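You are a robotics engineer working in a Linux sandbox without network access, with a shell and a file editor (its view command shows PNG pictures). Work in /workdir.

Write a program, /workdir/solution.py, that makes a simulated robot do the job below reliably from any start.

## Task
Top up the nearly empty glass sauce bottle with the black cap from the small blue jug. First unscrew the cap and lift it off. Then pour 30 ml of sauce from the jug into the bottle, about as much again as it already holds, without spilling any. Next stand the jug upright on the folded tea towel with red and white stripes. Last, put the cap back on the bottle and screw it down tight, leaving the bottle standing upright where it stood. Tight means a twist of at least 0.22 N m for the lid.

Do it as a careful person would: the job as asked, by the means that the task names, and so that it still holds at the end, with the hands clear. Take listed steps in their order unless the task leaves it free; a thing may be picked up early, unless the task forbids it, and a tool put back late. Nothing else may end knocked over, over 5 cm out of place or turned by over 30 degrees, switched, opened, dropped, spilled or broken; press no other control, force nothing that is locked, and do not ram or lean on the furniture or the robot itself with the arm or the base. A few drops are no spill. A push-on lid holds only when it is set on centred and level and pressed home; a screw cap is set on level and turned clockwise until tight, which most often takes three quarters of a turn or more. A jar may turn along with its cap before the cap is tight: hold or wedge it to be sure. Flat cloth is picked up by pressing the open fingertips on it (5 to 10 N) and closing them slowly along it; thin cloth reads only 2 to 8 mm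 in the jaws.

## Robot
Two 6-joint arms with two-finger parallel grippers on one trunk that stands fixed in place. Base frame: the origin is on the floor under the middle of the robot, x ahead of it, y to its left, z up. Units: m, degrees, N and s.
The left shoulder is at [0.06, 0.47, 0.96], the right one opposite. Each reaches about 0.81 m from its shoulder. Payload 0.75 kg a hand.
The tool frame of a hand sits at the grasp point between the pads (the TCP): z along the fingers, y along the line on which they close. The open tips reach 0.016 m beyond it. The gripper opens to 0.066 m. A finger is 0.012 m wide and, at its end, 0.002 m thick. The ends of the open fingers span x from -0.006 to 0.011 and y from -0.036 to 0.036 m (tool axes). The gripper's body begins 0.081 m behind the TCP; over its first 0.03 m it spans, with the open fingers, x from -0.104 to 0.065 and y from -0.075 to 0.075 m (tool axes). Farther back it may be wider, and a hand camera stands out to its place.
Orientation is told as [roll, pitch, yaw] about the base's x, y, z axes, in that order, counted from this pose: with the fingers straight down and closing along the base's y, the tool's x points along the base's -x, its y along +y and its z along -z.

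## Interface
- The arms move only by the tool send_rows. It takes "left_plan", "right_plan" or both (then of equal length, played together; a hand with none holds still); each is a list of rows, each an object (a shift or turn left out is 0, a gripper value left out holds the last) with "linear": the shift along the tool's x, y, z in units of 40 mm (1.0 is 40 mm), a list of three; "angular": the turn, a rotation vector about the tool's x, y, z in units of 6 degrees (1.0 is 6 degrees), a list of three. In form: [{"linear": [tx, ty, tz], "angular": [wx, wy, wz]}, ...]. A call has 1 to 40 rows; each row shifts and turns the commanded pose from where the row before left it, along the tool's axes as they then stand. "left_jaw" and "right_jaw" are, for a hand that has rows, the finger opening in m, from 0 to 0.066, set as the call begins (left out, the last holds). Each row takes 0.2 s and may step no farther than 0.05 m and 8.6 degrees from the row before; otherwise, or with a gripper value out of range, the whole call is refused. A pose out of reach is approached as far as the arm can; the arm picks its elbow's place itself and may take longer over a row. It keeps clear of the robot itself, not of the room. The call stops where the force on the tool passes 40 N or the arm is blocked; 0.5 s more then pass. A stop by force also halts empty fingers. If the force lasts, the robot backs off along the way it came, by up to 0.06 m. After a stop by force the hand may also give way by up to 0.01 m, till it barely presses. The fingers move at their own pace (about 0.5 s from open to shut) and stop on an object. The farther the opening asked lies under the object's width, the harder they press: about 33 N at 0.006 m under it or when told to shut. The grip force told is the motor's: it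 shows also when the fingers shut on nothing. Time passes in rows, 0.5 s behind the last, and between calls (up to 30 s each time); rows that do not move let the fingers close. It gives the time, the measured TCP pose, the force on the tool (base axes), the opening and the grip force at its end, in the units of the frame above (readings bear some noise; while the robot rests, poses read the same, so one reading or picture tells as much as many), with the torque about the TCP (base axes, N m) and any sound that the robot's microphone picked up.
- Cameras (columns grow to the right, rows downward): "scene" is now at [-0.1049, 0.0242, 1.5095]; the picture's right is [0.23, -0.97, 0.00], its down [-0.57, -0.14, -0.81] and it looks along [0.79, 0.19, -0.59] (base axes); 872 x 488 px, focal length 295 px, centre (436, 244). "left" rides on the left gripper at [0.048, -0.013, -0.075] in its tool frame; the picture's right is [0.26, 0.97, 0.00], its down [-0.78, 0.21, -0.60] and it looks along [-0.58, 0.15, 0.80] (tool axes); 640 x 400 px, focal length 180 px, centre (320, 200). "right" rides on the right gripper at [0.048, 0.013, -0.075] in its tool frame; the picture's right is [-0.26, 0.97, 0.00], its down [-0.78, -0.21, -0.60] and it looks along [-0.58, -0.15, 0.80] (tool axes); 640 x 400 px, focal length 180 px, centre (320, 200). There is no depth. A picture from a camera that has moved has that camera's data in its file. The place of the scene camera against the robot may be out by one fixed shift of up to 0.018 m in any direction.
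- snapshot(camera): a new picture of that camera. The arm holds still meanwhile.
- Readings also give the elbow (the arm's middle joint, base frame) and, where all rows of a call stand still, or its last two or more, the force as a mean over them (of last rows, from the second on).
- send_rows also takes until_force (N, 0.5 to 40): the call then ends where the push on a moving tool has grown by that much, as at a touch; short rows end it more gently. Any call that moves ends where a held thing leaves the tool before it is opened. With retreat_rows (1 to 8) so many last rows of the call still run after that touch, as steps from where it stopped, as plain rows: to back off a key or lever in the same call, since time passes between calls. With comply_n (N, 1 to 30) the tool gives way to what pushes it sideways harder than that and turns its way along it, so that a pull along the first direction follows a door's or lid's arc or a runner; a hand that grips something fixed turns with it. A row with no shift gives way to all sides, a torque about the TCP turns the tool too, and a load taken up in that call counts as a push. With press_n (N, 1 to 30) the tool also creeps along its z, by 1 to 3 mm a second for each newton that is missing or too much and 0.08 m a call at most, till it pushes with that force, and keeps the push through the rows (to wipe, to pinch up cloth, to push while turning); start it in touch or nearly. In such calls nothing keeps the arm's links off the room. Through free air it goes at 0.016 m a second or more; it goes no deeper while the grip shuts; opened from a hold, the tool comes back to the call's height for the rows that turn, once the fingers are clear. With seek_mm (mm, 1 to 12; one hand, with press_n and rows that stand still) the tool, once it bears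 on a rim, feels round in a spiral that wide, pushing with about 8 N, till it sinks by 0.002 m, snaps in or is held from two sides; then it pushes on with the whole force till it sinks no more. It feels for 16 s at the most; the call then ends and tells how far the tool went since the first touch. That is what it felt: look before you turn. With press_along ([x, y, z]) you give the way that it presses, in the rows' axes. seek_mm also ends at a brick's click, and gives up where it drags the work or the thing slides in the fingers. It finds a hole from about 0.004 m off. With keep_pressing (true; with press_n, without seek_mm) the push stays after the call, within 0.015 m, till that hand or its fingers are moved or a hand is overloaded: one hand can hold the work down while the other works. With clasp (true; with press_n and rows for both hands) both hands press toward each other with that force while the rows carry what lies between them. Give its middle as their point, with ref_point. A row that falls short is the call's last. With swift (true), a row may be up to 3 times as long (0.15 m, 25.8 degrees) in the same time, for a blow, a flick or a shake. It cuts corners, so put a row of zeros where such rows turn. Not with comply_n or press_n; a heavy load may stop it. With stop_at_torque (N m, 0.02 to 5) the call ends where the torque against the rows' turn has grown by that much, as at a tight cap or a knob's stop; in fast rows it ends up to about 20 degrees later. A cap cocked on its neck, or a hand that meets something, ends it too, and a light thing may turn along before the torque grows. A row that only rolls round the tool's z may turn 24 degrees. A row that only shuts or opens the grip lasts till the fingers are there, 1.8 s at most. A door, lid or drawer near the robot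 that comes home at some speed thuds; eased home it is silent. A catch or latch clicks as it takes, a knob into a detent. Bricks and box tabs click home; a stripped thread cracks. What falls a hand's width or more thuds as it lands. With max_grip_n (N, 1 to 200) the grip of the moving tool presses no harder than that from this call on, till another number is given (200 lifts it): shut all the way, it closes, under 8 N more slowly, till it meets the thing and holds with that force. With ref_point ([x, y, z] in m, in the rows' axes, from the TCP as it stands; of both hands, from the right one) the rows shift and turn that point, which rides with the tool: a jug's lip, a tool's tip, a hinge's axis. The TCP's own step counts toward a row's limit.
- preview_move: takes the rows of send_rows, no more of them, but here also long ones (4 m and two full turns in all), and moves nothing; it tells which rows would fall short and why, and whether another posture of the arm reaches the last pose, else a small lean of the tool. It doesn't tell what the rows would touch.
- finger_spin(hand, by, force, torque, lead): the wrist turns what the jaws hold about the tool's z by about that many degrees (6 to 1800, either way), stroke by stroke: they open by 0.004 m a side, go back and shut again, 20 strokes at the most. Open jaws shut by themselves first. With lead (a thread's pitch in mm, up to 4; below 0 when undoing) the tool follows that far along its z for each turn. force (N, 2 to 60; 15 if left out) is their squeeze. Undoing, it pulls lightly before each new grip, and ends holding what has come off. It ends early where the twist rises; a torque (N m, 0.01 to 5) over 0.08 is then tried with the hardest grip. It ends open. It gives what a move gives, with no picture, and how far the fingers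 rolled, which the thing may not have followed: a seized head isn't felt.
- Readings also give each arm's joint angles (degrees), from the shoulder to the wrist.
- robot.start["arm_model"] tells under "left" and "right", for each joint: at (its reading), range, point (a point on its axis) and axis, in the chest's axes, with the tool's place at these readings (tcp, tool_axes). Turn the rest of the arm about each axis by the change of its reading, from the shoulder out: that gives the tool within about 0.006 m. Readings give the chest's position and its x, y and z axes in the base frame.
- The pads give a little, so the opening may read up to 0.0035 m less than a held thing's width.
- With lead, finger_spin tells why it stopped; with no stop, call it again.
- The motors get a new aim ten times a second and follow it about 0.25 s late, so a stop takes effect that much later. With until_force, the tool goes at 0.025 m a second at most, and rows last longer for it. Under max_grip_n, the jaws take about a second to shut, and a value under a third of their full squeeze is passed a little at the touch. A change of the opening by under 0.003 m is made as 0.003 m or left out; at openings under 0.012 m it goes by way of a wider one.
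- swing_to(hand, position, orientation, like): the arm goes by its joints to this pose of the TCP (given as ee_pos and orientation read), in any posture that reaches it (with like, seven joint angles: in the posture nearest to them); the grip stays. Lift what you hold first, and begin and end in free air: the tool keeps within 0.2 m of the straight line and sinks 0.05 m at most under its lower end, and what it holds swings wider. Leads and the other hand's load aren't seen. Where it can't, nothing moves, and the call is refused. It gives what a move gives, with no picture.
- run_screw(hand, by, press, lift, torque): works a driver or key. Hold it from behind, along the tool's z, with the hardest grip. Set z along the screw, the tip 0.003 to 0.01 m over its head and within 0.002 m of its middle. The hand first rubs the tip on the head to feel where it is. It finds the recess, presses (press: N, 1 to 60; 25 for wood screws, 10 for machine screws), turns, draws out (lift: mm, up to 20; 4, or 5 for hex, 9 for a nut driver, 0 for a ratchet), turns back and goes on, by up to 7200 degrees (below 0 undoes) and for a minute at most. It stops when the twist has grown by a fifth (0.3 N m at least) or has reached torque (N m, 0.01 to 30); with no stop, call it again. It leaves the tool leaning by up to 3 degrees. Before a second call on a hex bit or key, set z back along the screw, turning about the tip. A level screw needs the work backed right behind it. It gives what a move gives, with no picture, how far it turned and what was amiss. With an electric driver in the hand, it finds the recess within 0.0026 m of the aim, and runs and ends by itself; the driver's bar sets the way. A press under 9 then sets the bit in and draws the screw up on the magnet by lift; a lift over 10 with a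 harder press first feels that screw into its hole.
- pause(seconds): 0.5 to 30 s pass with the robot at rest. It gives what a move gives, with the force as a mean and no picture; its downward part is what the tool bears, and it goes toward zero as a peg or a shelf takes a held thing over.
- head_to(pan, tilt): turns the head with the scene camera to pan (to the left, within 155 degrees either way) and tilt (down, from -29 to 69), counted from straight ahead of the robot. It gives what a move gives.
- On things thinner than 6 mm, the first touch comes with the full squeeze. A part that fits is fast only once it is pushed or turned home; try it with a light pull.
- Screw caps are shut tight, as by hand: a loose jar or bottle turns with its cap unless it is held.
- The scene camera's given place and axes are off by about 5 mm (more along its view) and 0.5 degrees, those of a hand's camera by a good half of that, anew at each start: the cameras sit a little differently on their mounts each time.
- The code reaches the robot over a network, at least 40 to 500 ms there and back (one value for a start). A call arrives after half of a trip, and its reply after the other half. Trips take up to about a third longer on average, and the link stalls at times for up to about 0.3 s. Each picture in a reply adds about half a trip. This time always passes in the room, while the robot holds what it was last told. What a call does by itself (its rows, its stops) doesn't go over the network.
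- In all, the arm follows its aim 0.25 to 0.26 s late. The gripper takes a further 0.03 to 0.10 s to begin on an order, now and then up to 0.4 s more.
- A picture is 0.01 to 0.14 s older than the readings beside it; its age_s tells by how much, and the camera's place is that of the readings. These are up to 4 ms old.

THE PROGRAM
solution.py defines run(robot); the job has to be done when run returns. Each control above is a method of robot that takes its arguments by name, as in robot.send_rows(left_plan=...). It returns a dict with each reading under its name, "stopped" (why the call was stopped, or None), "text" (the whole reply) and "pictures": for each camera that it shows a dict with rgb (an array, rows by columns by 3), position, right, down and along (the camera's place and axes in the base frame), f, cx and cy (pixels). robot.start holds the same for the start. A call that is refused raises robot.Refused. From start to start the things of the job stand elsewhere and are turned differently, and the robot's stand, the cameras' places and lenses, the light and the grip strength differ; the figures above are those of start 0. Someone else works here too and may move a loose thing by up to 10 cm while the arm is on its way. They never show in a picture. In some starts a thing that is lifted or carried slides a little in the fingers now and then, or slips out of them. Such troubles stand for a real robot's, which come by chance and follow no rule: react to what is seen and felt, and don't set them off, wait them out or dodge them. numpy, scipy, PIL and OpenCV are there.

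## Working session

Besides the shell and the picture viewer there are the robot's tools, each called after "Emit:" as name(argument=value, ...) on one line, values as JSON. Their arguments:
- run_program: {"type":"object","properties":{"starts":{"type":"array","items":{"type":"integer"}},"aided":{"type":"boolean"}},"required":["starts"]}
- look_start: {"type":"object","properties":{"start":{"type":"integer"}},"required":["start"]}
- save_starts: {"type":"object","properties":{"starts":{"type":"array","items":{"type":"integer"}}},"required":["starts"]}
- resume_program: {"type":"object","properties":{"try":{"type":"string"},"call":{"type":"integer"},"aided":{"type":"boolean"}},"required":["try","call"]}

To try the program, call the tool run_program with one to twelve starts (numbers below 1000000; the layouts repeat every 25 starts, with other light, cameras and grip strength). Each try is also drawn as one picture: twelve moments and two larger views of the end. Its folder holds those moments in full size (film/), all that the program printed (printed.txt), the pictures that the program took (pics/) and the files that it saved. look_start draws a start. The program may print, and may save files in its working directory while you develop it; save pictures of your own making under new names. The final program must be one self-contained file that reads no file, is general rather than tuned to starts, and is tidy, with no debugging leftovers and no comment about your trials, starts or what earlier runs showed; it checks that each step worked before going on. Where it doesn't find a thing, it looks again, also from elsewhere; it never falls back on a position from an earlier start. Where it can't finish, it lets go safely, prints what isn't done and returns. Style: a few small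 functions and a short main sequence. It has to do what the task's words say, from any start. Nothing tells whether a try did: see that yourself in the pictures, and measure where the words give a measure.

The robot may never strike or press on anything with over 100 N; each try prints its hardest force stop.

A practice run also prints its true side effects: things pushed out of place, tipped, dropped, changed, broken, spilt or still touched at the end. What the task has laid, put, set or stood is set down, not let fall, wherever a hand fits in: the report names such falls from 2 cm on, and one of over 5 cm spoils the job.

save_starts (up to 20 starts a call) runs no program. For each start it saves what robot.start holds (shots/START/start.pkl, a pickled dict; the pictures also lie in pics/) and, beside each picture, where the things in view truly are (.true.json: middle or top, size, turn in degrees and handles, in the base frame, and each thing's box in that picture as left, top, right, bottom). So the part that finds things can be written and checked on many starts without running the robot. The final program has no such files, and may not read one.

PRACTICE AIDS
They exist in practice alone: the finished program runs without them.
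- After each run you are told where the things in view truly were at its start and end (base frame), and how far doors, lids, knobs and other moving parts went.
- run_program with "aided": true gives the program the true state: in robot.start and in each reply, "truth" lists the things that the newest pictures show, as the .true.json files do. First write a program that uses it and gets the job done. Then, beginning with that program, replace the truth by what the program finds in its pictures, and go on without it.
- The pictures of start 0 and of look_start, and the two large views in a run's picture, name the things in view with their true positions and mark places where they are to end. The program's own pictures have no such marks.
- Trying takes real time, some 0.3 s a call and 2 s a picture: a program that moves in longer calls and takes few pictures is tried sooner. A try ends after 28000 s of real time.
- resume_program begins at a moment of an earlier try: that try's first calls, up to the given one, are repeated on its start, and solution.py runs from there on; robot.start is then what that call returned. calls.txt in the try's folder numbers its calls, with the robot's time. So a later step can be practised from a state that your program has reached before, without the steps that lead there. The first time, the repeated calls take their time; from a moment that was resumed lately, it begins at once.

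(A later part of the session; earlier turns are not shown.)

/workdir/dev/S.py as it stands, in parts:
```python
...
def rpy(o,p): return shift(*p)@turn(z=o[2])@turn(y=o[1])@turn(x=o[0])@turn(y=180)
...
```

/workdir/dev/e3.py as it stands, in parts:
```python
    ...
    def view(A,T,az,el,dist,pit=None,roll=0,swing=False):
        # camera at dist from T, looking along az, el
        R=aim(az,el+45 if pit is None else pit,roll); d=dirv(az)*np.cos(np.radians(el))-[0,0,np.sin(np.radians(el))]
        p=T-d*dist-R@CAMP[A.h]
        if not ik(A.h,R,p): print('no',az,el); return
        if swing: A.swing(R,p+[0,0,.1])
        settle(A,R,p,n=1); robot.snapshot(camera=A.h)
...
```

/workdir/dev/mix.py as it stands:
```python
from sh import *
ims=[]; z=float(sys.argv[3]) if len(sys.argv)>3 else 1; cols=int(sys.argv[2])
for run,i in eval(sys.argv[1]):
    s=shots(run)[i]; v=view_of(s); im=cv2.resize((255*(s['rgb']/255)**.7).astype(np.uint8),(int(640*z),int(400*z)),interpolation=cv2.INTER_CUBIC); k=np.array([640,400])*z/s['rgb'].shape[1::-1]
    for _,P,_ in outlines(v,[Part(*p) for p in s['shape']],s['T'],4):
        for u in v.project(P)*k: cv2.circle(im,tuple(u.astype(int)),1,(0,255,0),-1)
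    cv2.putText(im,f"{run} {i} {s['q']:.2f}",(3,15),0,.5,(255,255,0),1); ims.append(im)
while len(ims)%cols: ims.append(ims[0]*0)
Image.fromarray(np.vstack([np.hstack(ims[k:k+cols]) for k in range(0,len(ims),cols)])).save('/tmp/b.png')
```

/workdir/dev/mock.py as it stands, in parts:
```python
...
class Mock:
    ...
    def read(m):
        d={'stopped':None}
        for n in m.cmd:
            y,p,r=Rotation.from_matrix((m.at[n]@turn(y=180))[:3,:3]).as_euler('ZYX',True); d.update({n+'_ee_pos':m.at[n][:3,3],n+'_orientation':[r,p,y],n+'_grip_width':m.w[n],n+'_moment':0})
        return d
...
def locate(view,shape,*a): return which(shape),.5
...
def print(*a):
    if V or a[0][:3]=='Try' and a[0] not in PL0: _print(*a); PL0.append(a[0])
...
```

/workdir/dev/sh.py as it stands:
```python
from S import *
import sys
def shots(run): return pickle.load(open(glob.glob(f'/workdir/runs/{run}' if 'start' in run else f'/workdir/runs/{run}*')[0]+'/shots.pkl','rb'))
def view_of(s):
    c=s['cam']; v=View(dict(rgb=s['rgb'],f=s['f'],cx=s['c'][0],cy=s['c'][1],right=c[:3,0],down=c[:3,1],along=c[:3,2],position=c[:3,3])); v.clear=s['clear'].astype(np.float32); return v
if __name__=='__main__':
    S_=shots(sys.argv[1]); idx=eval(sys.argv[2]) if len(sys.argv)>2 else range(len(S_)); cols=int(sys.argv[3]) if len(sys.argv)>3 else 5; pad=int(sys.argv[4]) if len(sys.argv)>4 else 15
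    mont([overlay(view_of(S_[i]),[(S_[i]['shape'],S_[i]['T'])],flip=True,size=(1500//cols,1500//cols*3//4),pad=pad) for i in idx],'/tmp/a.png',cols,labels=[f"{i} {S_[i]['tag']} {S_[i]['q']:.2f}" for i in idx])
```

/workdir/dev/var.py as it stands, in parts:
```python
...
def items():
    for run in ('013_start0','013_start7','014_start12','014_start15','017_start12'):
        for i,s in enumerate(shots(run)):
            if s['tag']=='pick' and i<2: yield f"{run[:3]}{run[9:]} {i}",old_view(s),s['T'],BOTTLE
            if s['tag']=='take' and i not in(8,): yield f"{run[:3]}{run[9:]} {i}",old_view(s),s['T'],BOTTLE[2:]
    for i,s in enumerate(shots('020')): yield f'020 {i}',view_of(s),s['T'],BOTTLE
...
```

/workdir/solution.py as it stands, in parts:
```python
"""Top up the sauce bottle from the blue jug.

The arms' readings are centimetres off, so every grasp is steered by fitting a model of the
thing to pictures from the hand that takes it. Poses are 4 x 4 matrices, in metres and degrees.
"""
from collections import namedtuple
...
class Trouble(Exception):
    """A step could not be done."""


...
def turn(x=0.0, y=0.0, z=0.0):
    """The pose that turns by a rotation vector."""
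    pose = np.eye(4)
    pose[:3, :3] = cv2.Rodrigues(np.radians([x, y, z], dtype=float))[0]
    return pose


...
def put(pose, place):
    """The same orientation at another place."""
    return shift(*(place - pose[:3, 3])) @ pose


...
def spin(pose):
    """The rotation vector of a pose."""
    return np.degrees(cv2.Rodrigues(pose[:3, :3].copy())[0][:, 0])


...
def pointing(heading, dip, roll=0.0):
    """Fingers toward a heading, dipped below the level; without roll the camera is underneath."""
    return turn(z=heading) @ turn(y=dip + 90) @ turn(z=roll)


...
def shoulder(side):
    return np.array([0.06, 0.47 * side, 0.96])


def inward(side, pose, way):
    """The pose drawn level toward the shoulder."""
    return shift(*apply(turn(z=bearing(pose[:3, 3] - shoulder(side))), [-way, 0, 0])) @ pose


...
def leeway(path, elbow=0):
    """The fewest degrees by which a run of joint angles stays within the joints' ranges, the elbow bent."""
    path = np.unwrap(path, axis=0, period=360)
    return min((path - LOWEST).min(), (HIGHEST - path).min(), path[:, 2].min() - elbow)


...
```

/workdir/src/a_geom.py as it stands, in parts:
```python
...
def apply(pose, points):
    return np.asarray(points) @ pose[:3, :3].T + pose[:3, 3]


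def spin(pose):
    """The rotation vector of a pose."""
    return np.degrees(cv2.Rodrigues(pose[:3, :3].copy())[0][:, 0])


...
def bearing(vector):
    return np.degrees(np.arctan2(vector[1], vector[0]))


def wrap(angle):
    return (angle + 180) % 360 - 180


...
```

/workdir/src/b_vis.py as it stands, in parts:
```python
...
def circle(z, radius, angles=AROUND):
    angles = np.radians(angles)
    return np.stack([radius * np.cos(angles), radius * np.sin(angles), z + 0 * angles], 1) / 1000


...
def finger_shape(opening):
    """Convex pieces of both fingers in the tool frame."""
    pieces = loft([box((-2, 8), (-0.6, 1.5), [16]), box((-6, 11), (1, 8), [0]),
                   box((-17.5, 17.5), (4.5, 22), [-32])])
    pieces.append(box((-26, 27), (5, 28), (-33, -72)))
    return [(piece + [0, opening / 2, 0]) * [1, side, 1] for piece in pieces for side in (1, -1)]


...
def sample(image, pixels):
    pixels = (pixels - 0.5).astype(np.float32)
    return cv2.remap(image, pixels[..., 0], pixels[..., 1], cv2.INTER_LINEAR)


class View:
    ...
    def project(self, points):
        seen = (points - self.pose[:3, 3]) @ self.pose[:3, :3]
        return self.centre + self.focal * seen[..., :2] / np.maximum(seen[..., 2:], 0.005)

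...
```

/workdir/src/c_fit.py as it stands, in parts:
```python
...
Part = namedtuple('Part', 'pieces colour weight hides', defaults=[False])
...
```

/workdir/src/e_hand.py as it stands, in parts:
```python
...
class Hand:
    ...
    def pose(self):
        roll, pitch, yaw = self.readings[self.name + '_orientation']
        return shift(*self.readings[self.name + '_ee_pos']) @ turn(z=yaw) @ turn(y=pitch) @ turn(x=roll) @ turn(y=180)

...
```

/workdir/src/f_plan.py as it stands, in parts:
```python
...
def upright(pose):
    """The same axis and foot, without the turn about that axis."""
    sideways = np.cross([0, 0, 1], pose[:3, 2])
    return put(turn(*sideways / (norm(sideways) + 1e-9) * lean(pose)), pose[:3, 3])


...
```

View /tmp/a.png

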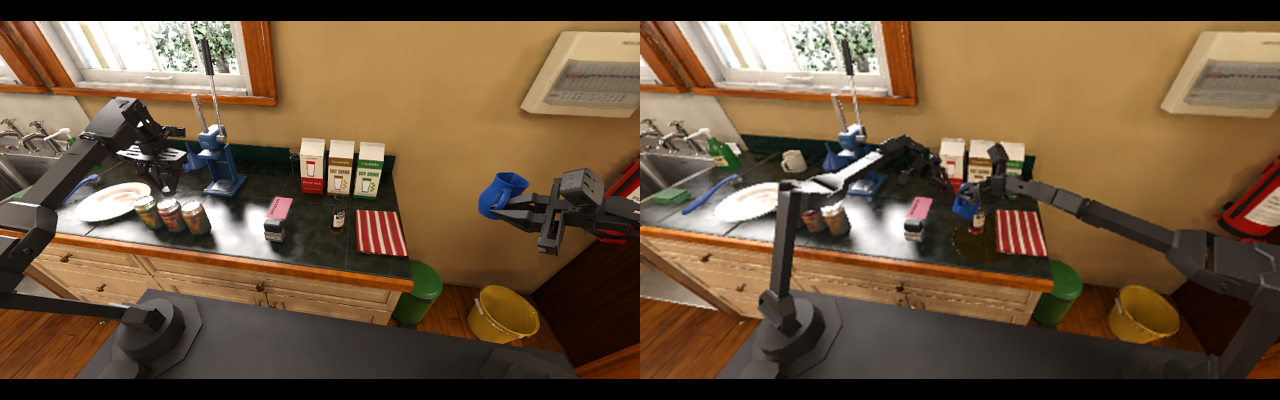

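```bash
cd /workdir/dev; export OMP_NUM_THREADS=1 OPENBLAS_NUM_THREADS=1; cat > x7.py <<'E'
from sh import *
import scipy; print(scipy.__version__, np.__version__)
for s in (0,1,2,4,6,7,11,13):
    S_=shots(f'029_start{s}'); out={}
    for x in S_:
        r=x['readings']; out.setdefault(x['tag'],[]).append((int(r['left_joint angles'][3]),int(r['right_joint angles'][3])))
    print(s,{k:(min(a for a,b in v),min(b for a,b in v)) for k,v in out.items()}, 'Ljug',[a for a,b in out['move_jug']])
E
python3 x7.py; cat ../runs/030_start*/printed.txt | cut -c1-700; grep -h "stopped in" ../runs/029*/printed.txt | cut -c1-220
```

```text
1.16.1 2.3.5
0 {'lift_bottle': (46, 90), 'move_jug': (62, 120), 'unscrew': (56, 73), 'stand_bottle': (90, 96), 'pour': (90, 48)} Ljug [90, 105, 68, 72, 71, 62, 90]
1 {'lift_bottle': (77, 90), 'move_jug': (55, 117), 'unscrew': (58, 69), 'stand_bottle': (90, 67), 'pour': (91, 57)} Ljug [90, 117, 110, 108, 103, 55, 90]
2 {'lift_bottle': (77, 90), 'move_jug': (48, 119), 'unscrew': (57, 72), 'stand_bottle': (90, 119), 'pour': (68, 80)} Ljug [90, 94, 48, 52, 49, 90, 94, 69, 68, 62, 71, 71, 90]
4 {'lift_bottle': (75, 90), 'move_jug': (60, 119), 'unscrew': (57, 71), 'stand_bottle': (90, 119), 'pour': (90, 90)} Ljug [90, 84, 69, 69, 60, 74, 90]
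6 {'lift_bottle': (60, 90), 'move_jug': (75, 119), 'unscrew': (57, 72), 'stand_bottle': (90, 62), 'pour': (75, 53)} Ljug [90, 115, 112, 113, 107, 75, 90]
7 {'lift_bottle': (62, 90), 'move_jug': (65, 120), 'unscrew': (57, 74), 'stand_bottle': (90, 92), 'pour': (58, 66), 'rest_jug': (90, 90), 'screw_on': (57, 72), 'return_bottle': (84, 91)} Ljug [90, 97, 66, 67, 65, 72, 90]
11 {'lift_bottle': (59, 89), 'move_jug': (60, 121), 'unscrew': (54, 74), 'stand_bottle': (90, 92), 'pour': (62, 74)} Ljug [90, 114, 60, 69, 74, 110, 90]
13 {'lift_bottle': (72, 90), 'move_jug': (90, 119), 'unscrew': (50, 72), 'stand_bottle': (90, 98), 'pour': (90, 58)} Ljug [90, 108, 98, 100, 97, 100, 90]
rest [25.1 74.1] 17 [-0.37  2.72  5.17] | sh up [22.9 73.8] 9 [-0.21  5.68  4.12] | el bend [22.8 77.4] 9 [-0.47 -1.66 -3.32] | sh down [25.7 77.4] 13 [-0.71 -0.49  2.66] | el out [25.9 73. ] 14 [0.21 3.12 4.84] | retract [23.4 77.9] 23 [ 0.29  1.22 -4.28] | extend [26.3 72.7] 23 [-0.92  0.42  4.98] | go [36.4 50.5] 13 [ 0.28 -1.13 -2.68] | sh up [34.5 50.3] 9 [-0.85  5.24  3.73] | el bend [34.3 53.8] 11 [ 0.03 -2.25 -3.07] | extend [37.4 48.5] 29 [-2.02 -0.27  4.08] | retract [35.6 52.6] 30 [ 1.52  1.66 -3.77] | calls 13 clock 25.9 real 46 {'send_rows': 45.4} cpu 1 02:12:39
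rest [24.8 74.8] 4 [-1.38  0.54  1.08] | sh up [22.4 74.7] 9 [-0.7   4.89  2.22] | el bend [22.4 78.6] 10 [ 0.61 -1.08 -3.04] | sh down [25.3 78.6] 16 [-0.64  0.06  3.64] | el out [25.4 74.4] 13 [-1.1   2.31  4.09] | retract [23.  79.4] 23 [-0.32  1.19 -4.35] | extend [25.9 74.3] 20 [-1.39  0.57  4.7 ] | go [35.6 52.6] 19 [-1.19  1.24  3.63] | sh up [33.5 52.4] 24 [-0.69  3.08 -1.55] | el bend [33.2 56.2] 12 [-0.45 -2.5  -3.37] | extend [36.2 51.1] 28 [-1.21 -0.21  4.05] | retract [33.9 56.1] 31 [-0.11  1.71 -3.97] | calls 13 clock 23.9 real 41 {'send_rows': 40.4} cpu 1 02:12:37
rest [25.1 74.3] 10 [-0.06  1.45  3.11] | sh up [22.6 74.3] 9 [-0.13  4.45  1.79] | el bend [22.6 77.8] 12 [ 0.02 -1.55 -3.79] | sh down [25.4 77.9] 16 [-0.4   0.41  3.85] | el out [25.4 74.1] 7 [-0.03  2.28  3.17] | retract [22.8 79.1] 23 [-0.59  0.91 -4.52] | extend [25.5 74.2] 21 [-0.46  0.33  4.84] | go [35.5 51.8] 19 [-1.77  1.52  3.77] | sh up [34.  50.6] 9 [-0.14  5.61  3.97] | el bend [34. 54.] 13 [ 0.29 -3.32 -3.91] | extend [37.2 48.6] 29 [-1.73  0.47  4.55] | retract [35.4 52.7] 30 [ 0.35  1.59 -3.86] | calls 13 clock 22.0 real 37 {'send_rows': 36.8} cpu 1 02:12:40
rest [25.1 74.5] 13 [-0.31  1.1   3.49] | sh up [22.8 74.4] 9 [-0.48  5.31  4.05] | el bend [22.8 78.1] 11 [ 0.06 -1.57 -3.36] | sh down [25.6 78.1] 8 [-0.67 -1.9   0.48] | el out [25.7 73.9] 6 [0.02 1.52 2.4 ] | retract [23.4 78.5] 21 [ 0.53  1.82 -3.59] | extend [26.4 73.1] 21 [-1.    1.21  5.21] | go [36.5 50.7] 6 [0.38 0.59 1.35] | sh up [34.6 50.2] 8 [-0.35  5.1   3.59] | el bend [34.6 53.4] 11 [-0.49 -2.64 -3.35] | extend [37.8 47.7] 29 [-1.65  0.13  4.21] | retract [35.8 52.2] 32 [ 0.85  0.91 -4.41] | calls 13 clock 22.7 real 43 {'send_rows': 43.2} cpu 1 02:12:40
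[131] pour/fetch_jug/park/hoist/carry/move/follow/send ['stopped in row 5 (right hand): the force on the tool passed its limit at 40 N (the readings are from after the stop); the commanded pose is now the measured one']
Trying to pour 30 ml into the bottle: the right hand was stopped: stopped in row 5 (right hand): the force on the tool passed its limit at 40 N (the readings are from after the stop); the commanded pose is now the measur
[132] pour/fetch_jug/park/hoist/carry/move/follow/send ['stopped in row 5 (right hand): the force on the tool passed its limit at 40 N (the readings are from after the stop); the commanded pose is now the measured one']
Trying to pour 30 ml into the bottle: the right hand was stopped: stopped in row 5 (right hand): the force on the tool passed its limit at 40 N (the readings are from after the stop); the commanded pose is now the measur
[133] pour/fetch_jug/park/hoist/carry/move/follow/send ['stopped in row 4 (right hand): the force on the tool passed its limit at 40 N (the readings are from after the stop); the commanded pose is now the measured one']
Trying to pour 30 ml into the bottle: the right hand was stopped: stopped in row 4 (right hand): the force on the tool passed its limit at 40 N (the readings are from after the stop); the commanded pose is now the measur
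[134] pour/fetch_jug/park/hoist/carry/move/follow/send ['stopped in row 5 (right hand): the force on the tool passed its limit at 40 N (the readings are from after the stop); the commanded pose is now the measured one']
Trying to pour 30 ml into the bottle: the right hand was stopped: stopped in row 5 (right hand): the force on the tool passed its limit at 40 N (the readings are from after the stop); the commanded pose is now the measur
[135] pour/fetch_jug/park/hoist/carry/move/follow/send ['stopped in row 5 (right hand): the force on the tool passed its limit at 40 N (the readings are from after the stop); the commanded pose is now the measured one']
Trying to pour 30 ml into the bottle: the right hand was stopped: stopped in row 5 (right hand): the force on the tool passed its limit at 40 N (the readings are from after the stop); the commanded pose is now the measur
[18] lift_bottle/fetch_bottle/set_down/follow/send ['stopped in row 1 (left hand): the force on the tool passed its limit at 40 N (the readings are from after the stop); the commanded pose is now the measured one']
Trying to take up the bottle: the left hand was stopped: stopped in row 1 (left hand): the force on the tool passed its limit at 40 N (the readings are from after the stop); the commanded pose is now the measured one.
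[135] pour/fetch_jug/move/follow/send ['stopped in row 3 (right hand): the force on the tool passed its limit at 40 N (the readings are from after the stop); the commanded pose is now the measured one']
Trying to pour 30 ml into the bottle: the right hand was stopped: stopped in row 3 (right hand): the force on the tool passed its limit at 40 N (the readings are from after the stop); the commanded pose is now the measur
[136] pour/fetch_jug/park/hoist/carry/move/follow/send ['stopped in row 4 (right hand): the force on the tool passed its limit at 40 N (the readings are from after the stop); the commanded pose is now the measured one']
Trying to pour 30 ml into the bottle: the right hand was stopped: stopped in row 4 (right hand): the force on the tool passed its limit at 40 N (the readings are from after the stop); the commanded pose is now the measur
[137] pour/fetch_jug/park/hoist/carry/move/follow/send ['stopped in row 4 (right hand): the force on the tool passed its limit at 40 N (the readings are from after the stop); the commanded pose is now the measured one']
Trying to pour 30 ml into the bottle: the right hand was stopped: stopped in row 4 (right hand): the force on the tool passed its limit at 40 N (the readings are from after the stop); the commanded pose is now the measur
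[138] pour/fetch_jug/park/hoist/carry/move/follow/send ['stopped in row 5 (right hand): the force on the tool passed its limit at 40 N (the readings are from after the stop); the commanded pose is now the measured one']
Trying to pour 30 ml into the bottle: the right hand was stopped: stopped in row 5 (right hand): the force on the tool passed its limit at 40 N (the readings are from after the stop); the commanded pose is now the measur
[139] pour/fetch_jug/park/hoist/carry/move/follow/send ['stopped in row 4 (right hand): the force on the tool passed its limit at 40 N (the readings are from after the stop); the commanded pose is now the measured one']
Trying to pour 30 ml into the bottle: the right hand was stopped: stopped in row 4 (right hand): the force on the tool passed its limit at 40 N (the readings are from after the stop); the commanded pose is now the measur
[127] pour/fetch_jug/park/hoist/carry/move/follow/send ['stopped in row 5 (right hand): the force on the tool passed its limit at 40 N (the readings are from after the stop); the commanded pose is now the measured one']
Trying to pour 30 ml into the bottle: the right hand was stopped: stopped in row 5 (right hand): the force on the tool passed its limit at 40 N (the readings are from after the stop); the commanded pose is now the measur
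[128] pour/fetch_jug/park/hoist/carry/move/follow/send ['stopped in row 4 (right hand): the force on the tool passed its limit at 40 N (the readings are from after the stop); the commanded pose is now the measured one']
Trying to pour 30 ml into the bottle: the right hand was stopped: stopped in row 4 (right hand): the force on the tool passed its limit at 40 N (the readings are from after the stop); the commanded pose is now the measur
[129] pour/fetch_jug/park/hoist/carry/move/follow/send ['stopped in row 4 (right hand): the force on the tool passed its limit at 40 N (the readings are from after the stop); the commanded pose is now the measured one']
Trying to pour 30 ml into the bottle: the right hand was stopped: stopped in row 4 (right hand): the force on the tool passed its limit at 40 N (the readings are from after the stop); the commanded pose is now the measur
[130] pour/fetch_jug/park/hoist/carry/move/follow/send ['stopped in row 4 (right hand): the force on the tool passed its limit at 40 N (the readings are from after the stop); the commanded pose is now the measured one']
Trying to pour 30 ml into the bottle: the right hand was stopped: stopped in row 4 (right hand): the force on the tool passed its limit at 40 N (the readings are from after the stop); the commanded pose is now the measur
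[131] pour/fetch_jug/park/hoist/carry/move/follow/send ['stopped in row 5 (right hand): the force on the tool passed its limit at 40 N (the readings are from after the stop); the commanded pose is now the measured one']
Trying to pour 30 ml into the bottle: the right hand was stopped: stopped in row 5 (right hand): the force on the tool passed its limit at 40 N (the readings are from after the stop); the commanded pose is now the measur
[297] screw_on/roll/send ['stopped in row 16 (left hand): the held thing left the tool; the commanded pose is now the measured one']
[324] screw_on/roll/send ['stopped in row 8 (left hand): the torque grew by the amount asked; the commanded pose is now the measured one']
```

```bash
cd /workdir/dev; export OMP_NUM_THREADS=1 OPENBLAS_NUM_THREADS=1; for s in 0 1 2 4 6 11 13; do echo == $s; grep -E "grip_cap|Trying" ../runs/029_start$s/printed.txt | grep -v "hand was stopped" | cut -c1-110 | sed 's/unscrew\/grip_cap//' | head -12; done; python3 mix.py "[('029_start7',15),('029_start7',17),('029_start7',64),('029_start7',67),('029_start7',69),('029_start7',71)]" 3 0.8
```

```text
== 0
[67] #14 /offer/check q0.33 [ 0 -3 -2] [ 2 -1 -1] 
[68] #15  q0.29 [-1 -3 11] [2 1 1] 
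[71] #16  q0.30 [ 0 -1  1] [-1 -1  1] 
[76] #17  q0.30 [-1  0  0] [0 0 1] 
[79]  left grip 0.0284 hot s[ 277   76 1125]y18.0t27 cream[509 114 965]y153.0t0 lid[ 256  106 
[80] #18 /check q0.29 [0 0 0] [0 0 0] 
== 1
[77] #15 /offer/check q0.30 [0 0 0] [0 0 0] 
[78] #16  q0.30 [-13   3  -4] [ 0 -1  3] 
[83] #17  q0.32 [ 1  1 -1] [ 1  1 -1] 
[86] #18  q0.29 [1 1 0] [ 0  0 -1] 
[88]  left grip 0.0286 hot s[ 277   82 1121]y152.0t30 cream[556 100 965]y179.0t0 lid[ 252  113
[89] #19 /check q0.28 [0 0 0] [0 0 0] 
== 2
Trying to stand the jug where the right hand can take its handle: what the left hand lifted slid in its finger
[118] #21 /offer/check q0.36 [0 0 0] [0 1 1] 
[119] #22  q0.24 [ 4 12 -3] [-1 -1  5] 
[119] #23  q0.25 [  6   9 -12] [-2 -1  5] 
[122] #24  q0.24 [-1 -3  0] [ 0 -1  2] 
[122] #25  q0.25 [-1 -3  0] [ 1 -2  1] 
[124] #26  q0.25 [ 0 -1  1] [ 0  0 -1] 
[127]  left grip 0.0284 hot s[ 277   79 1117]y-1.0t33 cream[382  20 965]y129.0t0 lid[ 254  116
[128] #27 /check q0.24 [ 0 -1  0] [0 0 0] 
[128] #28 /check q0.25 [-1  0  3] [0 0 0] 
Trying to pour 30 ml into the bottle: the left hand does not see its thing where it should be.
Trying to pour 30 ml into the bottle: the left hand does not see its thing where it should be.
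== 4
[76] #15 /offer/check q0.28 [ 1 -5 -1] [-1  1  1] 
[77] #16  q0.28 [-7  6  0] [ 0  2 -5] 
[82] #17  q0.27 [ 1 -1  2] [ 0  1 -3] 
[87] #18  q0.28 [2 1 0] [-1  0  3] 
[92]  left grip 0.0284 hot s[ 278   73 1119]y-93.0t30 cream[351  24 965]y147.0t0 lid[ 261  109
[93] #19 /check q0.30 [ 1 -1 -1] [0 0 1] 
Trying to pour 30 ml into the bottle: no room to pour.
Trying to pour 30 ml into the bottle: no room to pour.
Trying to pour 30 ml into the bottle: no room to pour.
Trying to pour 30 ml into the bottle: no room to pour.
Trying to pour 30 ml into the bottle: no room to pour.
== 6
Trying to take up the bottle: what the left hand lifted slid in its fingers.
Trying to take up the bottle: what the left hand lifted slid in its fingers.
Trying to take up the bottle: the left hand does not see its thing where it should be.
[130] #25 /offer/check q0.31 [0 0 0] [0 0 1] 
[131] #26  q0.20 [ 5 12 -5] [ 3  2 -3] 
[131] #27  q0.23 [ 4 14 -3] [ 4  3 -4] 
[134] #28  q0.24 [ 1 -3 -2] [-1  0  1] 
[134] #29  q0.24 [ 3 -4 -3] [-1 -2  4] 
[137] #30  q0.22 [ 2 -1  1] [0 0 1] 
[137] #31  q0.22 [2 0 1] [0 1 3] 
[142]  left grip 0.0284 hot s[ 279   73 1126]y-61.0t28 cream[353 -86 965]y-90.0t0 lid[ 261  10
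[143] #32 /check q0.24 [ 0 -1  0] [0 0 1] 
== 11
[82] #14 /offer/check q0.28 [ 2  1 -2] [ 2 -1  1] 
[83] #15  q0.29 [-1 -5 15] [ 2  2 -2] 
[86] #16  q0.32 [ 1  0 -2] [ 0 -1  5] 
[88] #17  q0.34 [-1  0 -1] [0 0 0] 
[92]  left grip 0.0284 hot s[ 282   78 1128]y134.0t26 cream[326 120 965]y152.0t0 lid[ 261  107
[93] #18 /check q0.32 [0 0 0] [ 0  0 -1] 
Trying to pour 30 ml into the bottle: the left hand does not see its thing where it should be.
Trying to pour 30 ml into the bottle: the left hand does not see its thing where it should be.
Trying to pour 30 ml into the bottle: the left hand does not see its thing where it should be.
Trying to pour 30 ml into the bottle: the left hand does not see its thing where it should be.
Trying to pour 30 ml into the bottle: the left hand does not see its thing where it should be.
== 13
[70] #14 /offer/check q0.34 [ 0 -4  1] [0 0 1] 
[71] #15  q0.35 [-10  -7  20] [ 3  3 -5] 
[74] #16  q0.28 [ 3 -2 -2] [-1 -1  1] 
[76] #17  q0.28 [1 1 0] [0 0 0] 
[79]  left grip 0.0286 hot s[ 281   69 1136]y6.0t27 cream[390 144 965]y149.0t0 lid[ 261  100 1
[80] #18 /check q0.29 [0 0 0] [0 0 1] 
```

View /tmp/b.png

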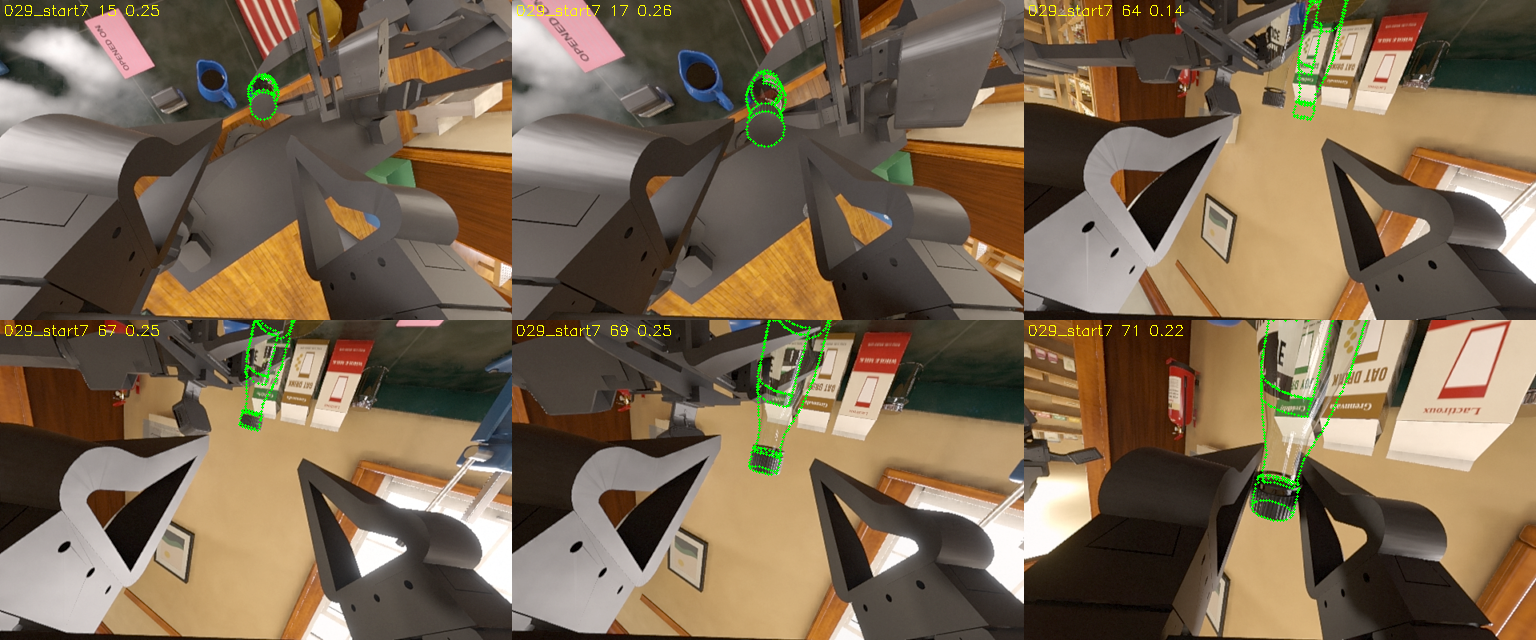

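```bash
cd /workdir/dev; export OMP_NUM_THREADS=1 OPENBLAS_NUM_THREADS=1; cat > x8.py <<'E'
from sh import *
def test(run,i,ci):
    S_=shots(run); s=S_[i]; c=S_[ci]; r=c['readings']; held=inv(rpy(r['right_orientation'],r['right_ee_pos']))@c['T']
    shape=[Part(*p) for p in s['shape']]; k=len(shape)-4
    hid=shape[:k]+[Part([apply(inv(held),p) for p in finger_shape(.046)],None,0,True)]+shape[k:]
    out=[]
    for sh in (shape,hid):
        T,q=locate(view_of(s),sh,s['guess'],*s['args']); out.append(f"q{q:.2f} {((apply(T,[0,0,.16])-apply(s['guess'],[0,0,.16]))*1000).round()} {spin(T@inv(s['guess'])).round()}")
    print(run,i,*out,sep=' | ')
for i in (15,16,17): test('029_start7',i,14)
test('029_start7',64,63); test('029_start7',67,66); test('029_start7',69,66)
for i in (22,24,26): test('029_start2',i,21)
for i in (26,28,30): test('029_start6',i,25)
for i in (54,55,56): test('029_start7',i,53)
E
python3 x8.py; cat > x9.py <<'E'
from sh import *
def gauge2(view,bottle,show=False):
    levels, facing = np.arange(12, 60, 0.2), bearing(apply(inv(bottle), view.pose[:3, 3]))
    arc = wrap(facing + np.linspace(-55, 55, 45)); arc = arc[np.abs(arc) > 84]
    pixels = view.project(apply(bottle, [circle(level, 22, arc) for level in levels]))
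    red, green, blue = np.moveaxis(sample(view.tone, pixels), 2, 0)
    drop = -gaussian_filter1d((red - green).mean(1), 6, order=1)
    k=drop.argmax(); rest=drop[np.abs(levels-levels[k])>4].max()
    return round(levels[k],1), round(float(drop[k]*50),1), round(float(rest*50),1), round(facing), len(arc)
S_=shots('029_start7')
print([gauge2(view_of(S_[i]),S_[28]['T'])[:3] for i in range(28,45)])
for r,i in [('029_start2',38),('029_start2',60),('029_start6',43),('029_start6',54),('029_start11',29),('029_start7',27),('029_start7',49),('029_start7',50)]+[(f'029_start{k}',1) for k in (0,1,2,4,6,7,11,13)]:
    s=shots(r)[i]
    try: print(r,i,gauge2(view_of(s),s['T']))
    except Exception as e: print(r,i,'-')
E
python3 x9.py
```

```text
029_start7 | 15 | q0.25 [-6. -4. 14.] [ 0.  1. -5.] | q0.26 [-6. -4. 14.] [ 0.  1. -4.]
029_start7 | 16 | q0.27 [ 2. -0. -4.] [-1. -0. -1.] | q0.27 [ 2. -0. -4.] [-1. -0. -1.]
029_start7 | 17 | q0.26 [1. 1. 0.] [ 0. -0.  0.] | q0.28 [1. 1. 0.] [ 0. -0.  1.]
029_start7 | 64 | q0.14 [40. 22. -1.] [-2. -0. -5.] | q0.13 [-3. 10. 14.] [ 2. -0.  3.]
029_start7 | 67 | q0.25 [ 14. -14. -10.] [-0. -1.  9.] | q0.13 [25. 42. 35.] [ 1. -2. -4.]
029_start7 | 69 | q0.25 [-4.  8.  8.] [0. 0. 7.] | q0.28 [-1.  6.  9.] [ 1. -0.  7.]
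029_start2 | 22 | q0.24 [ 1. 12. -4.] [-1. -1.  5.] | q0.25 [ 1. 12. -4.] [-1. -1.  5.]
029_start2 | 24 | q0.24 [-3. -4. -0.] [ 0. -1.  2.] | q0.26 [-3. -4. -0.] [ 0. -1.  2.]
029_start2 | 26 | q0.25 [ 1. -0.  1.] [-0. -0. -1.] | q0.26 [ 1. -0.  1.] [-0. -0. -1.]
029_start6 | 26 | q0.20 [ 9. 10. -3.] [ 3.  2. -3.] | q0.20 [ 8.  8. -7.] [1. 0. 2.]
029_start6 | 28 | q0.24 [ 0. -2. -2.] [-1. -0.  1.] | q0.26 [ 0. -2. -3.] [-1. -0.  1.]
029_start6 | 30 | q0.22 [ 2. -1.  1.] [0. 0. 1.] | q0.22 [ 2. -1.  1.] [0. 0. 1.]
029_start7 | 54 | q0.36 [-4. -3. 13.] [-0.  1. -4.] | q0.35 [-4. -3. 13.] [-1.  1. -3.]
029_start7 | 55 | q0.33 [1. 1. 0.] [ 0. -0. -1.] | q0.33 [1. 1. 0.] [ 0. -0. -1.]
029_start7 | 56 | q0.35 [ 0.  1. -1.] [ 0. -0. -0.] | q0.34 [ 0.  1. -1.] [ 0. -0. -0.]
[(np.float64(21.4), 3.0, 1.1), (np.float64(21.2), 2.9, 1.0), (np.float64(21.4), 2.8, 1.0), (np.float64(21.0), 2.6, 1.1), (np.float64(20.8), 2.9, 1.0), (np.float64(20.8), 2.8, 1.0), (np.float64(21.0), 2.7, 0.9), (np.float64(21.0), 2.8, 0.9), (np.float64(21.0), 2.6, 1.1), (np.float64(20.8), 2.7, 1.2), (np.float64(22.0), 4.8, 1.7), (np.float64(24.2), 4.6, 1.8), (np.float64(29.0), 5.2, 2.0), (np.float64(30.6), 5.0, 2.1), (np.float64(31.4), 5.0, 2.1), (np.float64(32.8), 4.7, 2.0), (np.float64(36.0), 4.8, 1.9)]
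029_start2 38 (np.float64(26.2), 2.7, 1.4, -148, 45)
029_start2 60 (np.float64(25.4), 2.9, 1.5, -149, 45)
029_start6 43 (np.float64(25.2), 3.6, 1.4, -76, 19)
029_start6 54 (np.float64(23.8), 3.4, 1.0, -78, 20)
029_start11 29 (np.float64(22.8), 4.8, 0.9, 91, 25)
029_start7 27 (np.float64(21.6), 3.2, 1.2, -161, 45)
029_start7 49 -
029_start7 50 (np.float64(26.8), 9.2, 6.6, 34, 2)
029_start0 1 (np.float64(22.8), 5.6, 1.0, 136, 43)
029_start1 1 (np.float64(22.2), 4.1, 1.6, 37, 4)
029_start2 1 (np.float64(22.8), 4.4, 1.6, -101, 29)
029_start4 1 (np.float64(22.8), 4.0, 1.7, -43, 6)
029_start6 1 -
029_start7 1 (np.float64(23.4), 4.9, 1.4, -134, 42)
029_start11 1 (np.float64(23.0), 4.2, 1.8, 47, 8)
029_start13 1 (np.float64(22.6), 5.5, 1.2, -162, 45)
```

```bash
cd /workdir; free -g; for r in runs/027* runs/028*; do echo == $r; grep -E "sunk|turned|Trying|touch|seat|screw" $r/printed.txt | grep -v " q0\." | cut -c1-200 | head -8; done; sed -n '/^def experiment/,$p' runs/028_start3/solution.py | cut -c1-220 | head -70
```

```text
               total        used        free      shared  buff/cache   available
Mem:               3           0           3           0           0           3
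Swap:              0           0           0
== runs/027_start0
== runs/027_start1
== runs/027_start16
== runs/027_start2
== runs/027_start4
== runs/027_start5
== runs/027_start8
== runs/027_start9
== runs/028_start11
== runs/028_start21
== runs/028_start22
== runs/028_start28
== runs/028_start3
```

```bash
cd /workdir; grep -lE "sunk" runs/*/printed.txt | while read f; do echo "== $f"; grep -E "sunk|turned|torque" $f | cut -c1-210 | head -7; done | tail -80
```

```text
== runs/029_start7/printed.txt
touch -3.846028293529508 -2.6216430086286326 sunk 9.90354615464728
turned 275.2019103025766 False [-0.07, 0.08, 0.0]
[324] screw_on/roll/send ['stopped in row 8 (left hand): the torque grew by the amount asked; the commanded pose is now the measured one']
turned 550.3372266619383 True [-0.1, -0.04, -0.07]
```

```bash
cd /workdir; grep -lE "torque grew" runs/*/printed.txt runs/*/calls.txt 2>/dev/null; for f in runs/02[0-4]*; do echo "== $f $(wc -l < $f/printed.txt)"; done; cat dev/e5.py | cut -c1-200 | head -60
```

```text
runs/029_start7/printed.txt
== runs/020_start0 15
== runs/021_start0 18
== runs/022_start0 31
== runs/023_start0 51
== runs/023_start12 14
== runs/024_start0 21
def run(robot):
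    A=Hand(robot,'left');B=Hand(robot,'right')
    t=thing(robot.start,'cream jug'); pj=np.array(t['centre'])-[0,0,.05]; Rj=rot([0,0,t['yaw']+180])
    m=int(np.argmin([abs(robot.start['head pan, tilt'][0]-x) for x in PANS]))
    pit,pt,phi,roll=MODES[m]
    print('MODE',MODES[m])
    def tgt(back): R=Rj@aim(phi,pit,roll); return R,pj+Rj@pt-R[:,2]*back
    R,p=tgt(.11); A.swing(R,p+[0,0,.03],flip=False)
    for back in (.1,.06):
        A.go(*tgt(back),n=1); Rj,pj,q=fit_jug(A.look(),Rj,pj); print('jug',pj.round(4),rvec(Rj).round(1),round(q,2))
    A.go(*tgt(.035)); A.go(*tgt(0),step=.008,n=1); A.look(); A.grip(0); print(A.last['left_grasp_force'])
    def rep(tag):
        t=thing(A.last,'cream jug'); Rr=A.R@Rh
        print(tag,'w',A.w,'true',t['centre'],t['yaw'],t['tilt'],'read',(A.p+A.R@(ph+Rh[:,2]*.05)).round(3),round(np.degrees(np.arccos(Rr[2,2])),1),A.F)
    Rh,ph=A.R.T@Rj,A.R.T@(pj-A.p); rep('shut')
    A.go(A.R,A.p+[0,0,.06],n=1); rep('lift')
    LIP=np.array([.0385,0,.1]); W=np.array([.38,.1,1.1]); az=AZ[m]
    def pp(tilt):
        Rj=rot([0,0,az])@rot([0,tilt,0]); R=Rj@Rh.T; return R,W-Rj@LIP-R@ph
    A.go(*pp(0),n=1); rep('there')
    B.swing(aim(60,40),[.33,-.08,1.15]); B.go(aim(60,38),[.335,.0,1.07],n=1)
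    global VERB; VERB=False
    for tilt in range(10,90,5):
        if tilt<30 and tilt%10: continue
        R,p=pp(tilt)
        if np.linalg.norm(p-R[:,2]*.2-SH['left'])>.592: break
        A.go(*pp(tilt),n=1,turn=3); rep(tilt)
        if tilt>=40: B.look()
```

```bash
cd /workdir; cp -r src src_old2; cat > src/a_geom.py <<'E'
"""Top up the sauce bottle from the blue jug.

The arms' readings are centimetres off, so every grasp and the pour are steered by fitting models
of the things to pictures from the hands. Poses are 4 x 4 matrices, in metres and degrees.
"""
from collections import namedtuple
from contextlib import suppress
from functools import cached_property
from itertools import cycle, product
from types import SimpleNamespace

import cv2
import numpy as np
from numpy.linalg import inv, norm
from scipy.ndimage import distance_transform_edt, gaussian_filter1d
from scipy.spatial.distance import cdist
from scipy.spatial.transform import Rotation


class Trouble(Exception):
    """A step could not be done."""


# ---------------------------------------------------------------- geometry (arrays give stacks of poses)

def vector(*parts):
    return np.stack(np.broadcast_arrays(*parts), -1)


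def split(vectors):
    return np.moveaxis(vectors, -1, 0)


def at(place):
    pose = np.zeros(np.shape(place)[:-1] + (4, 4)) + np.eye(4)
    pose[..., :3, 3] = place
    return pose


def shift(x=0.0, y=0.0, z=0.0):
    return at(vector(x, y, z))


def turn(x=0.0, y=0.0, z=0.0):
    """The pose that turns by a rotation vector."""
    twist = vector(x, y, z)
    pose = at(0 * twist)
    pose[..., :3, :3] = Rotation.from_rotvec(twist.reshape(-1, 3), degrees=True).as_matrix().reshape(*twist.shape, 3)
    return pose


def spin(pose):
    """The rotation vector of a pose."""
    return Rotation.from_matrix(pose[..., :3, :3].reshape(-1, 3, 3)).as_rotvec(degrees=True).reshape(*pose.shape[:-2], 3)


def origin(pose):
    return pose[..., :3, 3]


def put(pose, place):
    """The same orientation at another place."""
    return at(place - origin(pose)) @ pose


def apply(pose, points):
    return points @ pose[..., :3, :3].swapaxes(-1, -2) + (origin(pose)[..., None, :] if np.ndim(points) > 1 else origin(pose))


def nudge(pose, way, twist, pivot):
    """Turn about the pivot, and shift."""
    return at(pivot + way) @ turn(*split(twist)) @ at(-pivot) @ pose


def bearing(way):
    return np.degrees(np.arctan2(way[..., 1], way[..., 0]))


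def wrap(angle):
    return (angle + 180) % 360 - 180


def lean(pose):
    return np.degrees(np.arccos(np.clip(pose[..., 2, 2], -1, 1)))


def upright(pose):
    """The same axis and foot, without the turn about that axis."""
    sideways = np.cross([0, 0, 1], pose[:3, 2])
    return put(turn(*sideways / (norm(sideways) + 1e-9) * lean(pose)), origin(pose))


def pointing(heading, dip, roll=0.0):
    """Fingers toward a heading, dipped below the level; without roll the camera is underneath."""
    return turn(z=heading) @ turn(y=dip + 90) @ turn(z=roll)


def easing(count):
    """Shares of a way that starts and stops softly."""
    return (1 - np.cos(np.linspace(0, np.pi, count + 1)[1:])) / 2


def blend(start, end, shares):
    """Poses on the straight way from one to the other."""
    way, twist = origin(end - start), spin(end @ inv(start))
    return nudge(start, np.multiply.outer(shares, way), np.multiply.outer(shares, twist), origin(start))


def glide(start, end, step=0.03, angle=6.0):
    length = max(norm(origin(end - start)) / step, norm(spin(end @ inv(start))) / angle, 0.5)
    return blend(start, end, easing(int(np.ceil(1.5 * length))))


# ---------------------------------------------------------------- arm kinematics

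LEFT, RIGHT, SHOULDER, ELBOW = 1, -1, 1, 2
UPPER_ARM, FOREARM, WRIST, CRANK = 0.3059, 0.3, 0.1997, 11.25
LOWEST = np.array([-170, -100, 28, -168, 10, -168])
HIGHEST = np.array([170, 66, 170, 168, 122, 168])


def root(side):
    return np.array([0.06, 0.47 * side, 0.96])


def reach(side, tool):
    """The way from the shoulder to the wrist."""
    return apply(tool, np.array([0, 0, -WRIST])) - root(side)


def forward(side, joints):
    """The tool's pose for joint angles."""
    a, b, c, d, e, f = split(joints)
    return (at(root(side)) @ turn(z=-side * a) @ turn(y=b + CRANK) @ shift(z=UPPER_ARM)
            @ turn(y=c - CRANK) @ shift(z=FOREARM) @ turn(z=-side * d) @ turn(y=e)
            @ turn(z=-side * f) @ shift(z=WRIST))


def corner(a, b, c):
    """The angle of a triangle between its first two sides."""
    return np.degrees(np.arccos(np.clip((a * a + b * b - c * c) / (2 * a * b), -1, 1)))


def inverse(side, tool):
    """The joint angles for a pose of the tool, with the wrist bent the way it is at rest."""
    way = reach(side, tool)
    span = norm(way, axis=-1)
    bend = 180 - corner(UPPER_ARM, FOREARM, span)
    lift = np.degrees(np.arccos(way[..., 2] / span)) - corner(UPPER_ARM, span, FOREARM)
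    rest = turn(y=-lift - bend) @ turn(z=-bearing(way)) @ tool
    return vector(-side * bearing(way), lift - CRANK, bend + CRANK,
                  -side * bearing(rest[..., :2, 2]), lean(rest), -side * bearing(rest[..., 2, :2] * [-1, 1]))


def leeway(path, elbow=0):
    """The fewest degrees by which a run of joint angles stays within the joints' ranges, the elbow bent."""
    path = np.unwrap(path, axis=0, period=360)
    return np.minimum(path - np.maximum(LOWEST, [-360, -360, elbow, -360, -360, -360]), HIGHEST - path).min((0, -1))


def inward(side, tool, way):
    """The pose drawn level toward the shoulder."""
    heading = np.radians(bearing(reach(side, tool)))
    return shift(-way * np.cos(heading), -way * np.sin(heading)) @ tool


def raised(side, tool, rise):
    """The pose that is reached by lifting with the shoulder alone."""
    x, y, z = split(reach(side, tool))
    return shift(z=rise) @ inward(side, tool, np.hypot(x, y) - np.sqrt(np.maximum(x * x + y * y + z * z - (z + rise) ** 2, 0.01)))


def folded(side, tool, elbow):
    """The pose drawn toward the shoulder till the elbow is bent so far."""
    nearer = inward(side, tool, np.arange(0, 0.2, 0.005))
    return nearer[np.argmax(inverse(side, nearer)[:, ELBOW] > elbow)]
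E
cat > dev/t4.py <<'E'
import time
exec(open('/workdir/src_old2/a_geom.py').read()); old=dict(globals())
exec(open('/workdir/src/a_geom.py').read(),N:={})
q=np.random.default_rng(0).uniform([-50,-20,40,-150,15,-150],[90,60,130,150,120,150],(2000,6))
T=N['forward'](1,q); print(np.abs(T[5]-forward(1,q[5])).max(), np.abs(N['inverse'](1,T)-q).max())
for f,a in (('forward',(1,q)),('inverse',(1,T)),('spin',(T,)),('blend',(T,T[::-1],np.array([.25,.5,.75,1]))),('turn',(1,2,3)),('shift',(1,2,3)),('spin',(T[0],)),('inverse',(1,T[0]))):
    t=time.time(); [N[f](*a) for _ in range(10)]; print(f,round((time.time()-t)*100,3),'ms')
print(np.abs(N['glide'](T[0],T[1])-np.array(glide(T[0],T[1]))).max(), N['blend'](T[0],T[:7],np.array([.5,1])).shape, N['blend'](T[:7],T[0],np.array([.5,1])).shape)
print(N['inverse'](1,N['raised'](1,T[:3],.1))[:,:3]-q[:3,:3])
E
OMP_NUM_THREADS=1 python3 dev/t4.py
```

```text
5.551115123125783e-16 2.984279490192421e-13
forward 2.91 ms
inverse 1.701 ms
spin 2.237 ms
blend 8.351 ms
turn 0.033 ms
shift 0.012 ms
spin 0.074 ms
inverse 0.126 ms
6.661338147750939e-16 (2, 7, 4, 4) (2, 7, 4, 4)
[[ 2.13162821e-14 -3.51379828e+00 -3.24376172e+01]
 [ 0.00000000e+00 -1.22871321e+01 -1.42108547e-14]
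 [-1.42108547e-14 -2.52470594e+01 -3.42814465e+00]]
```

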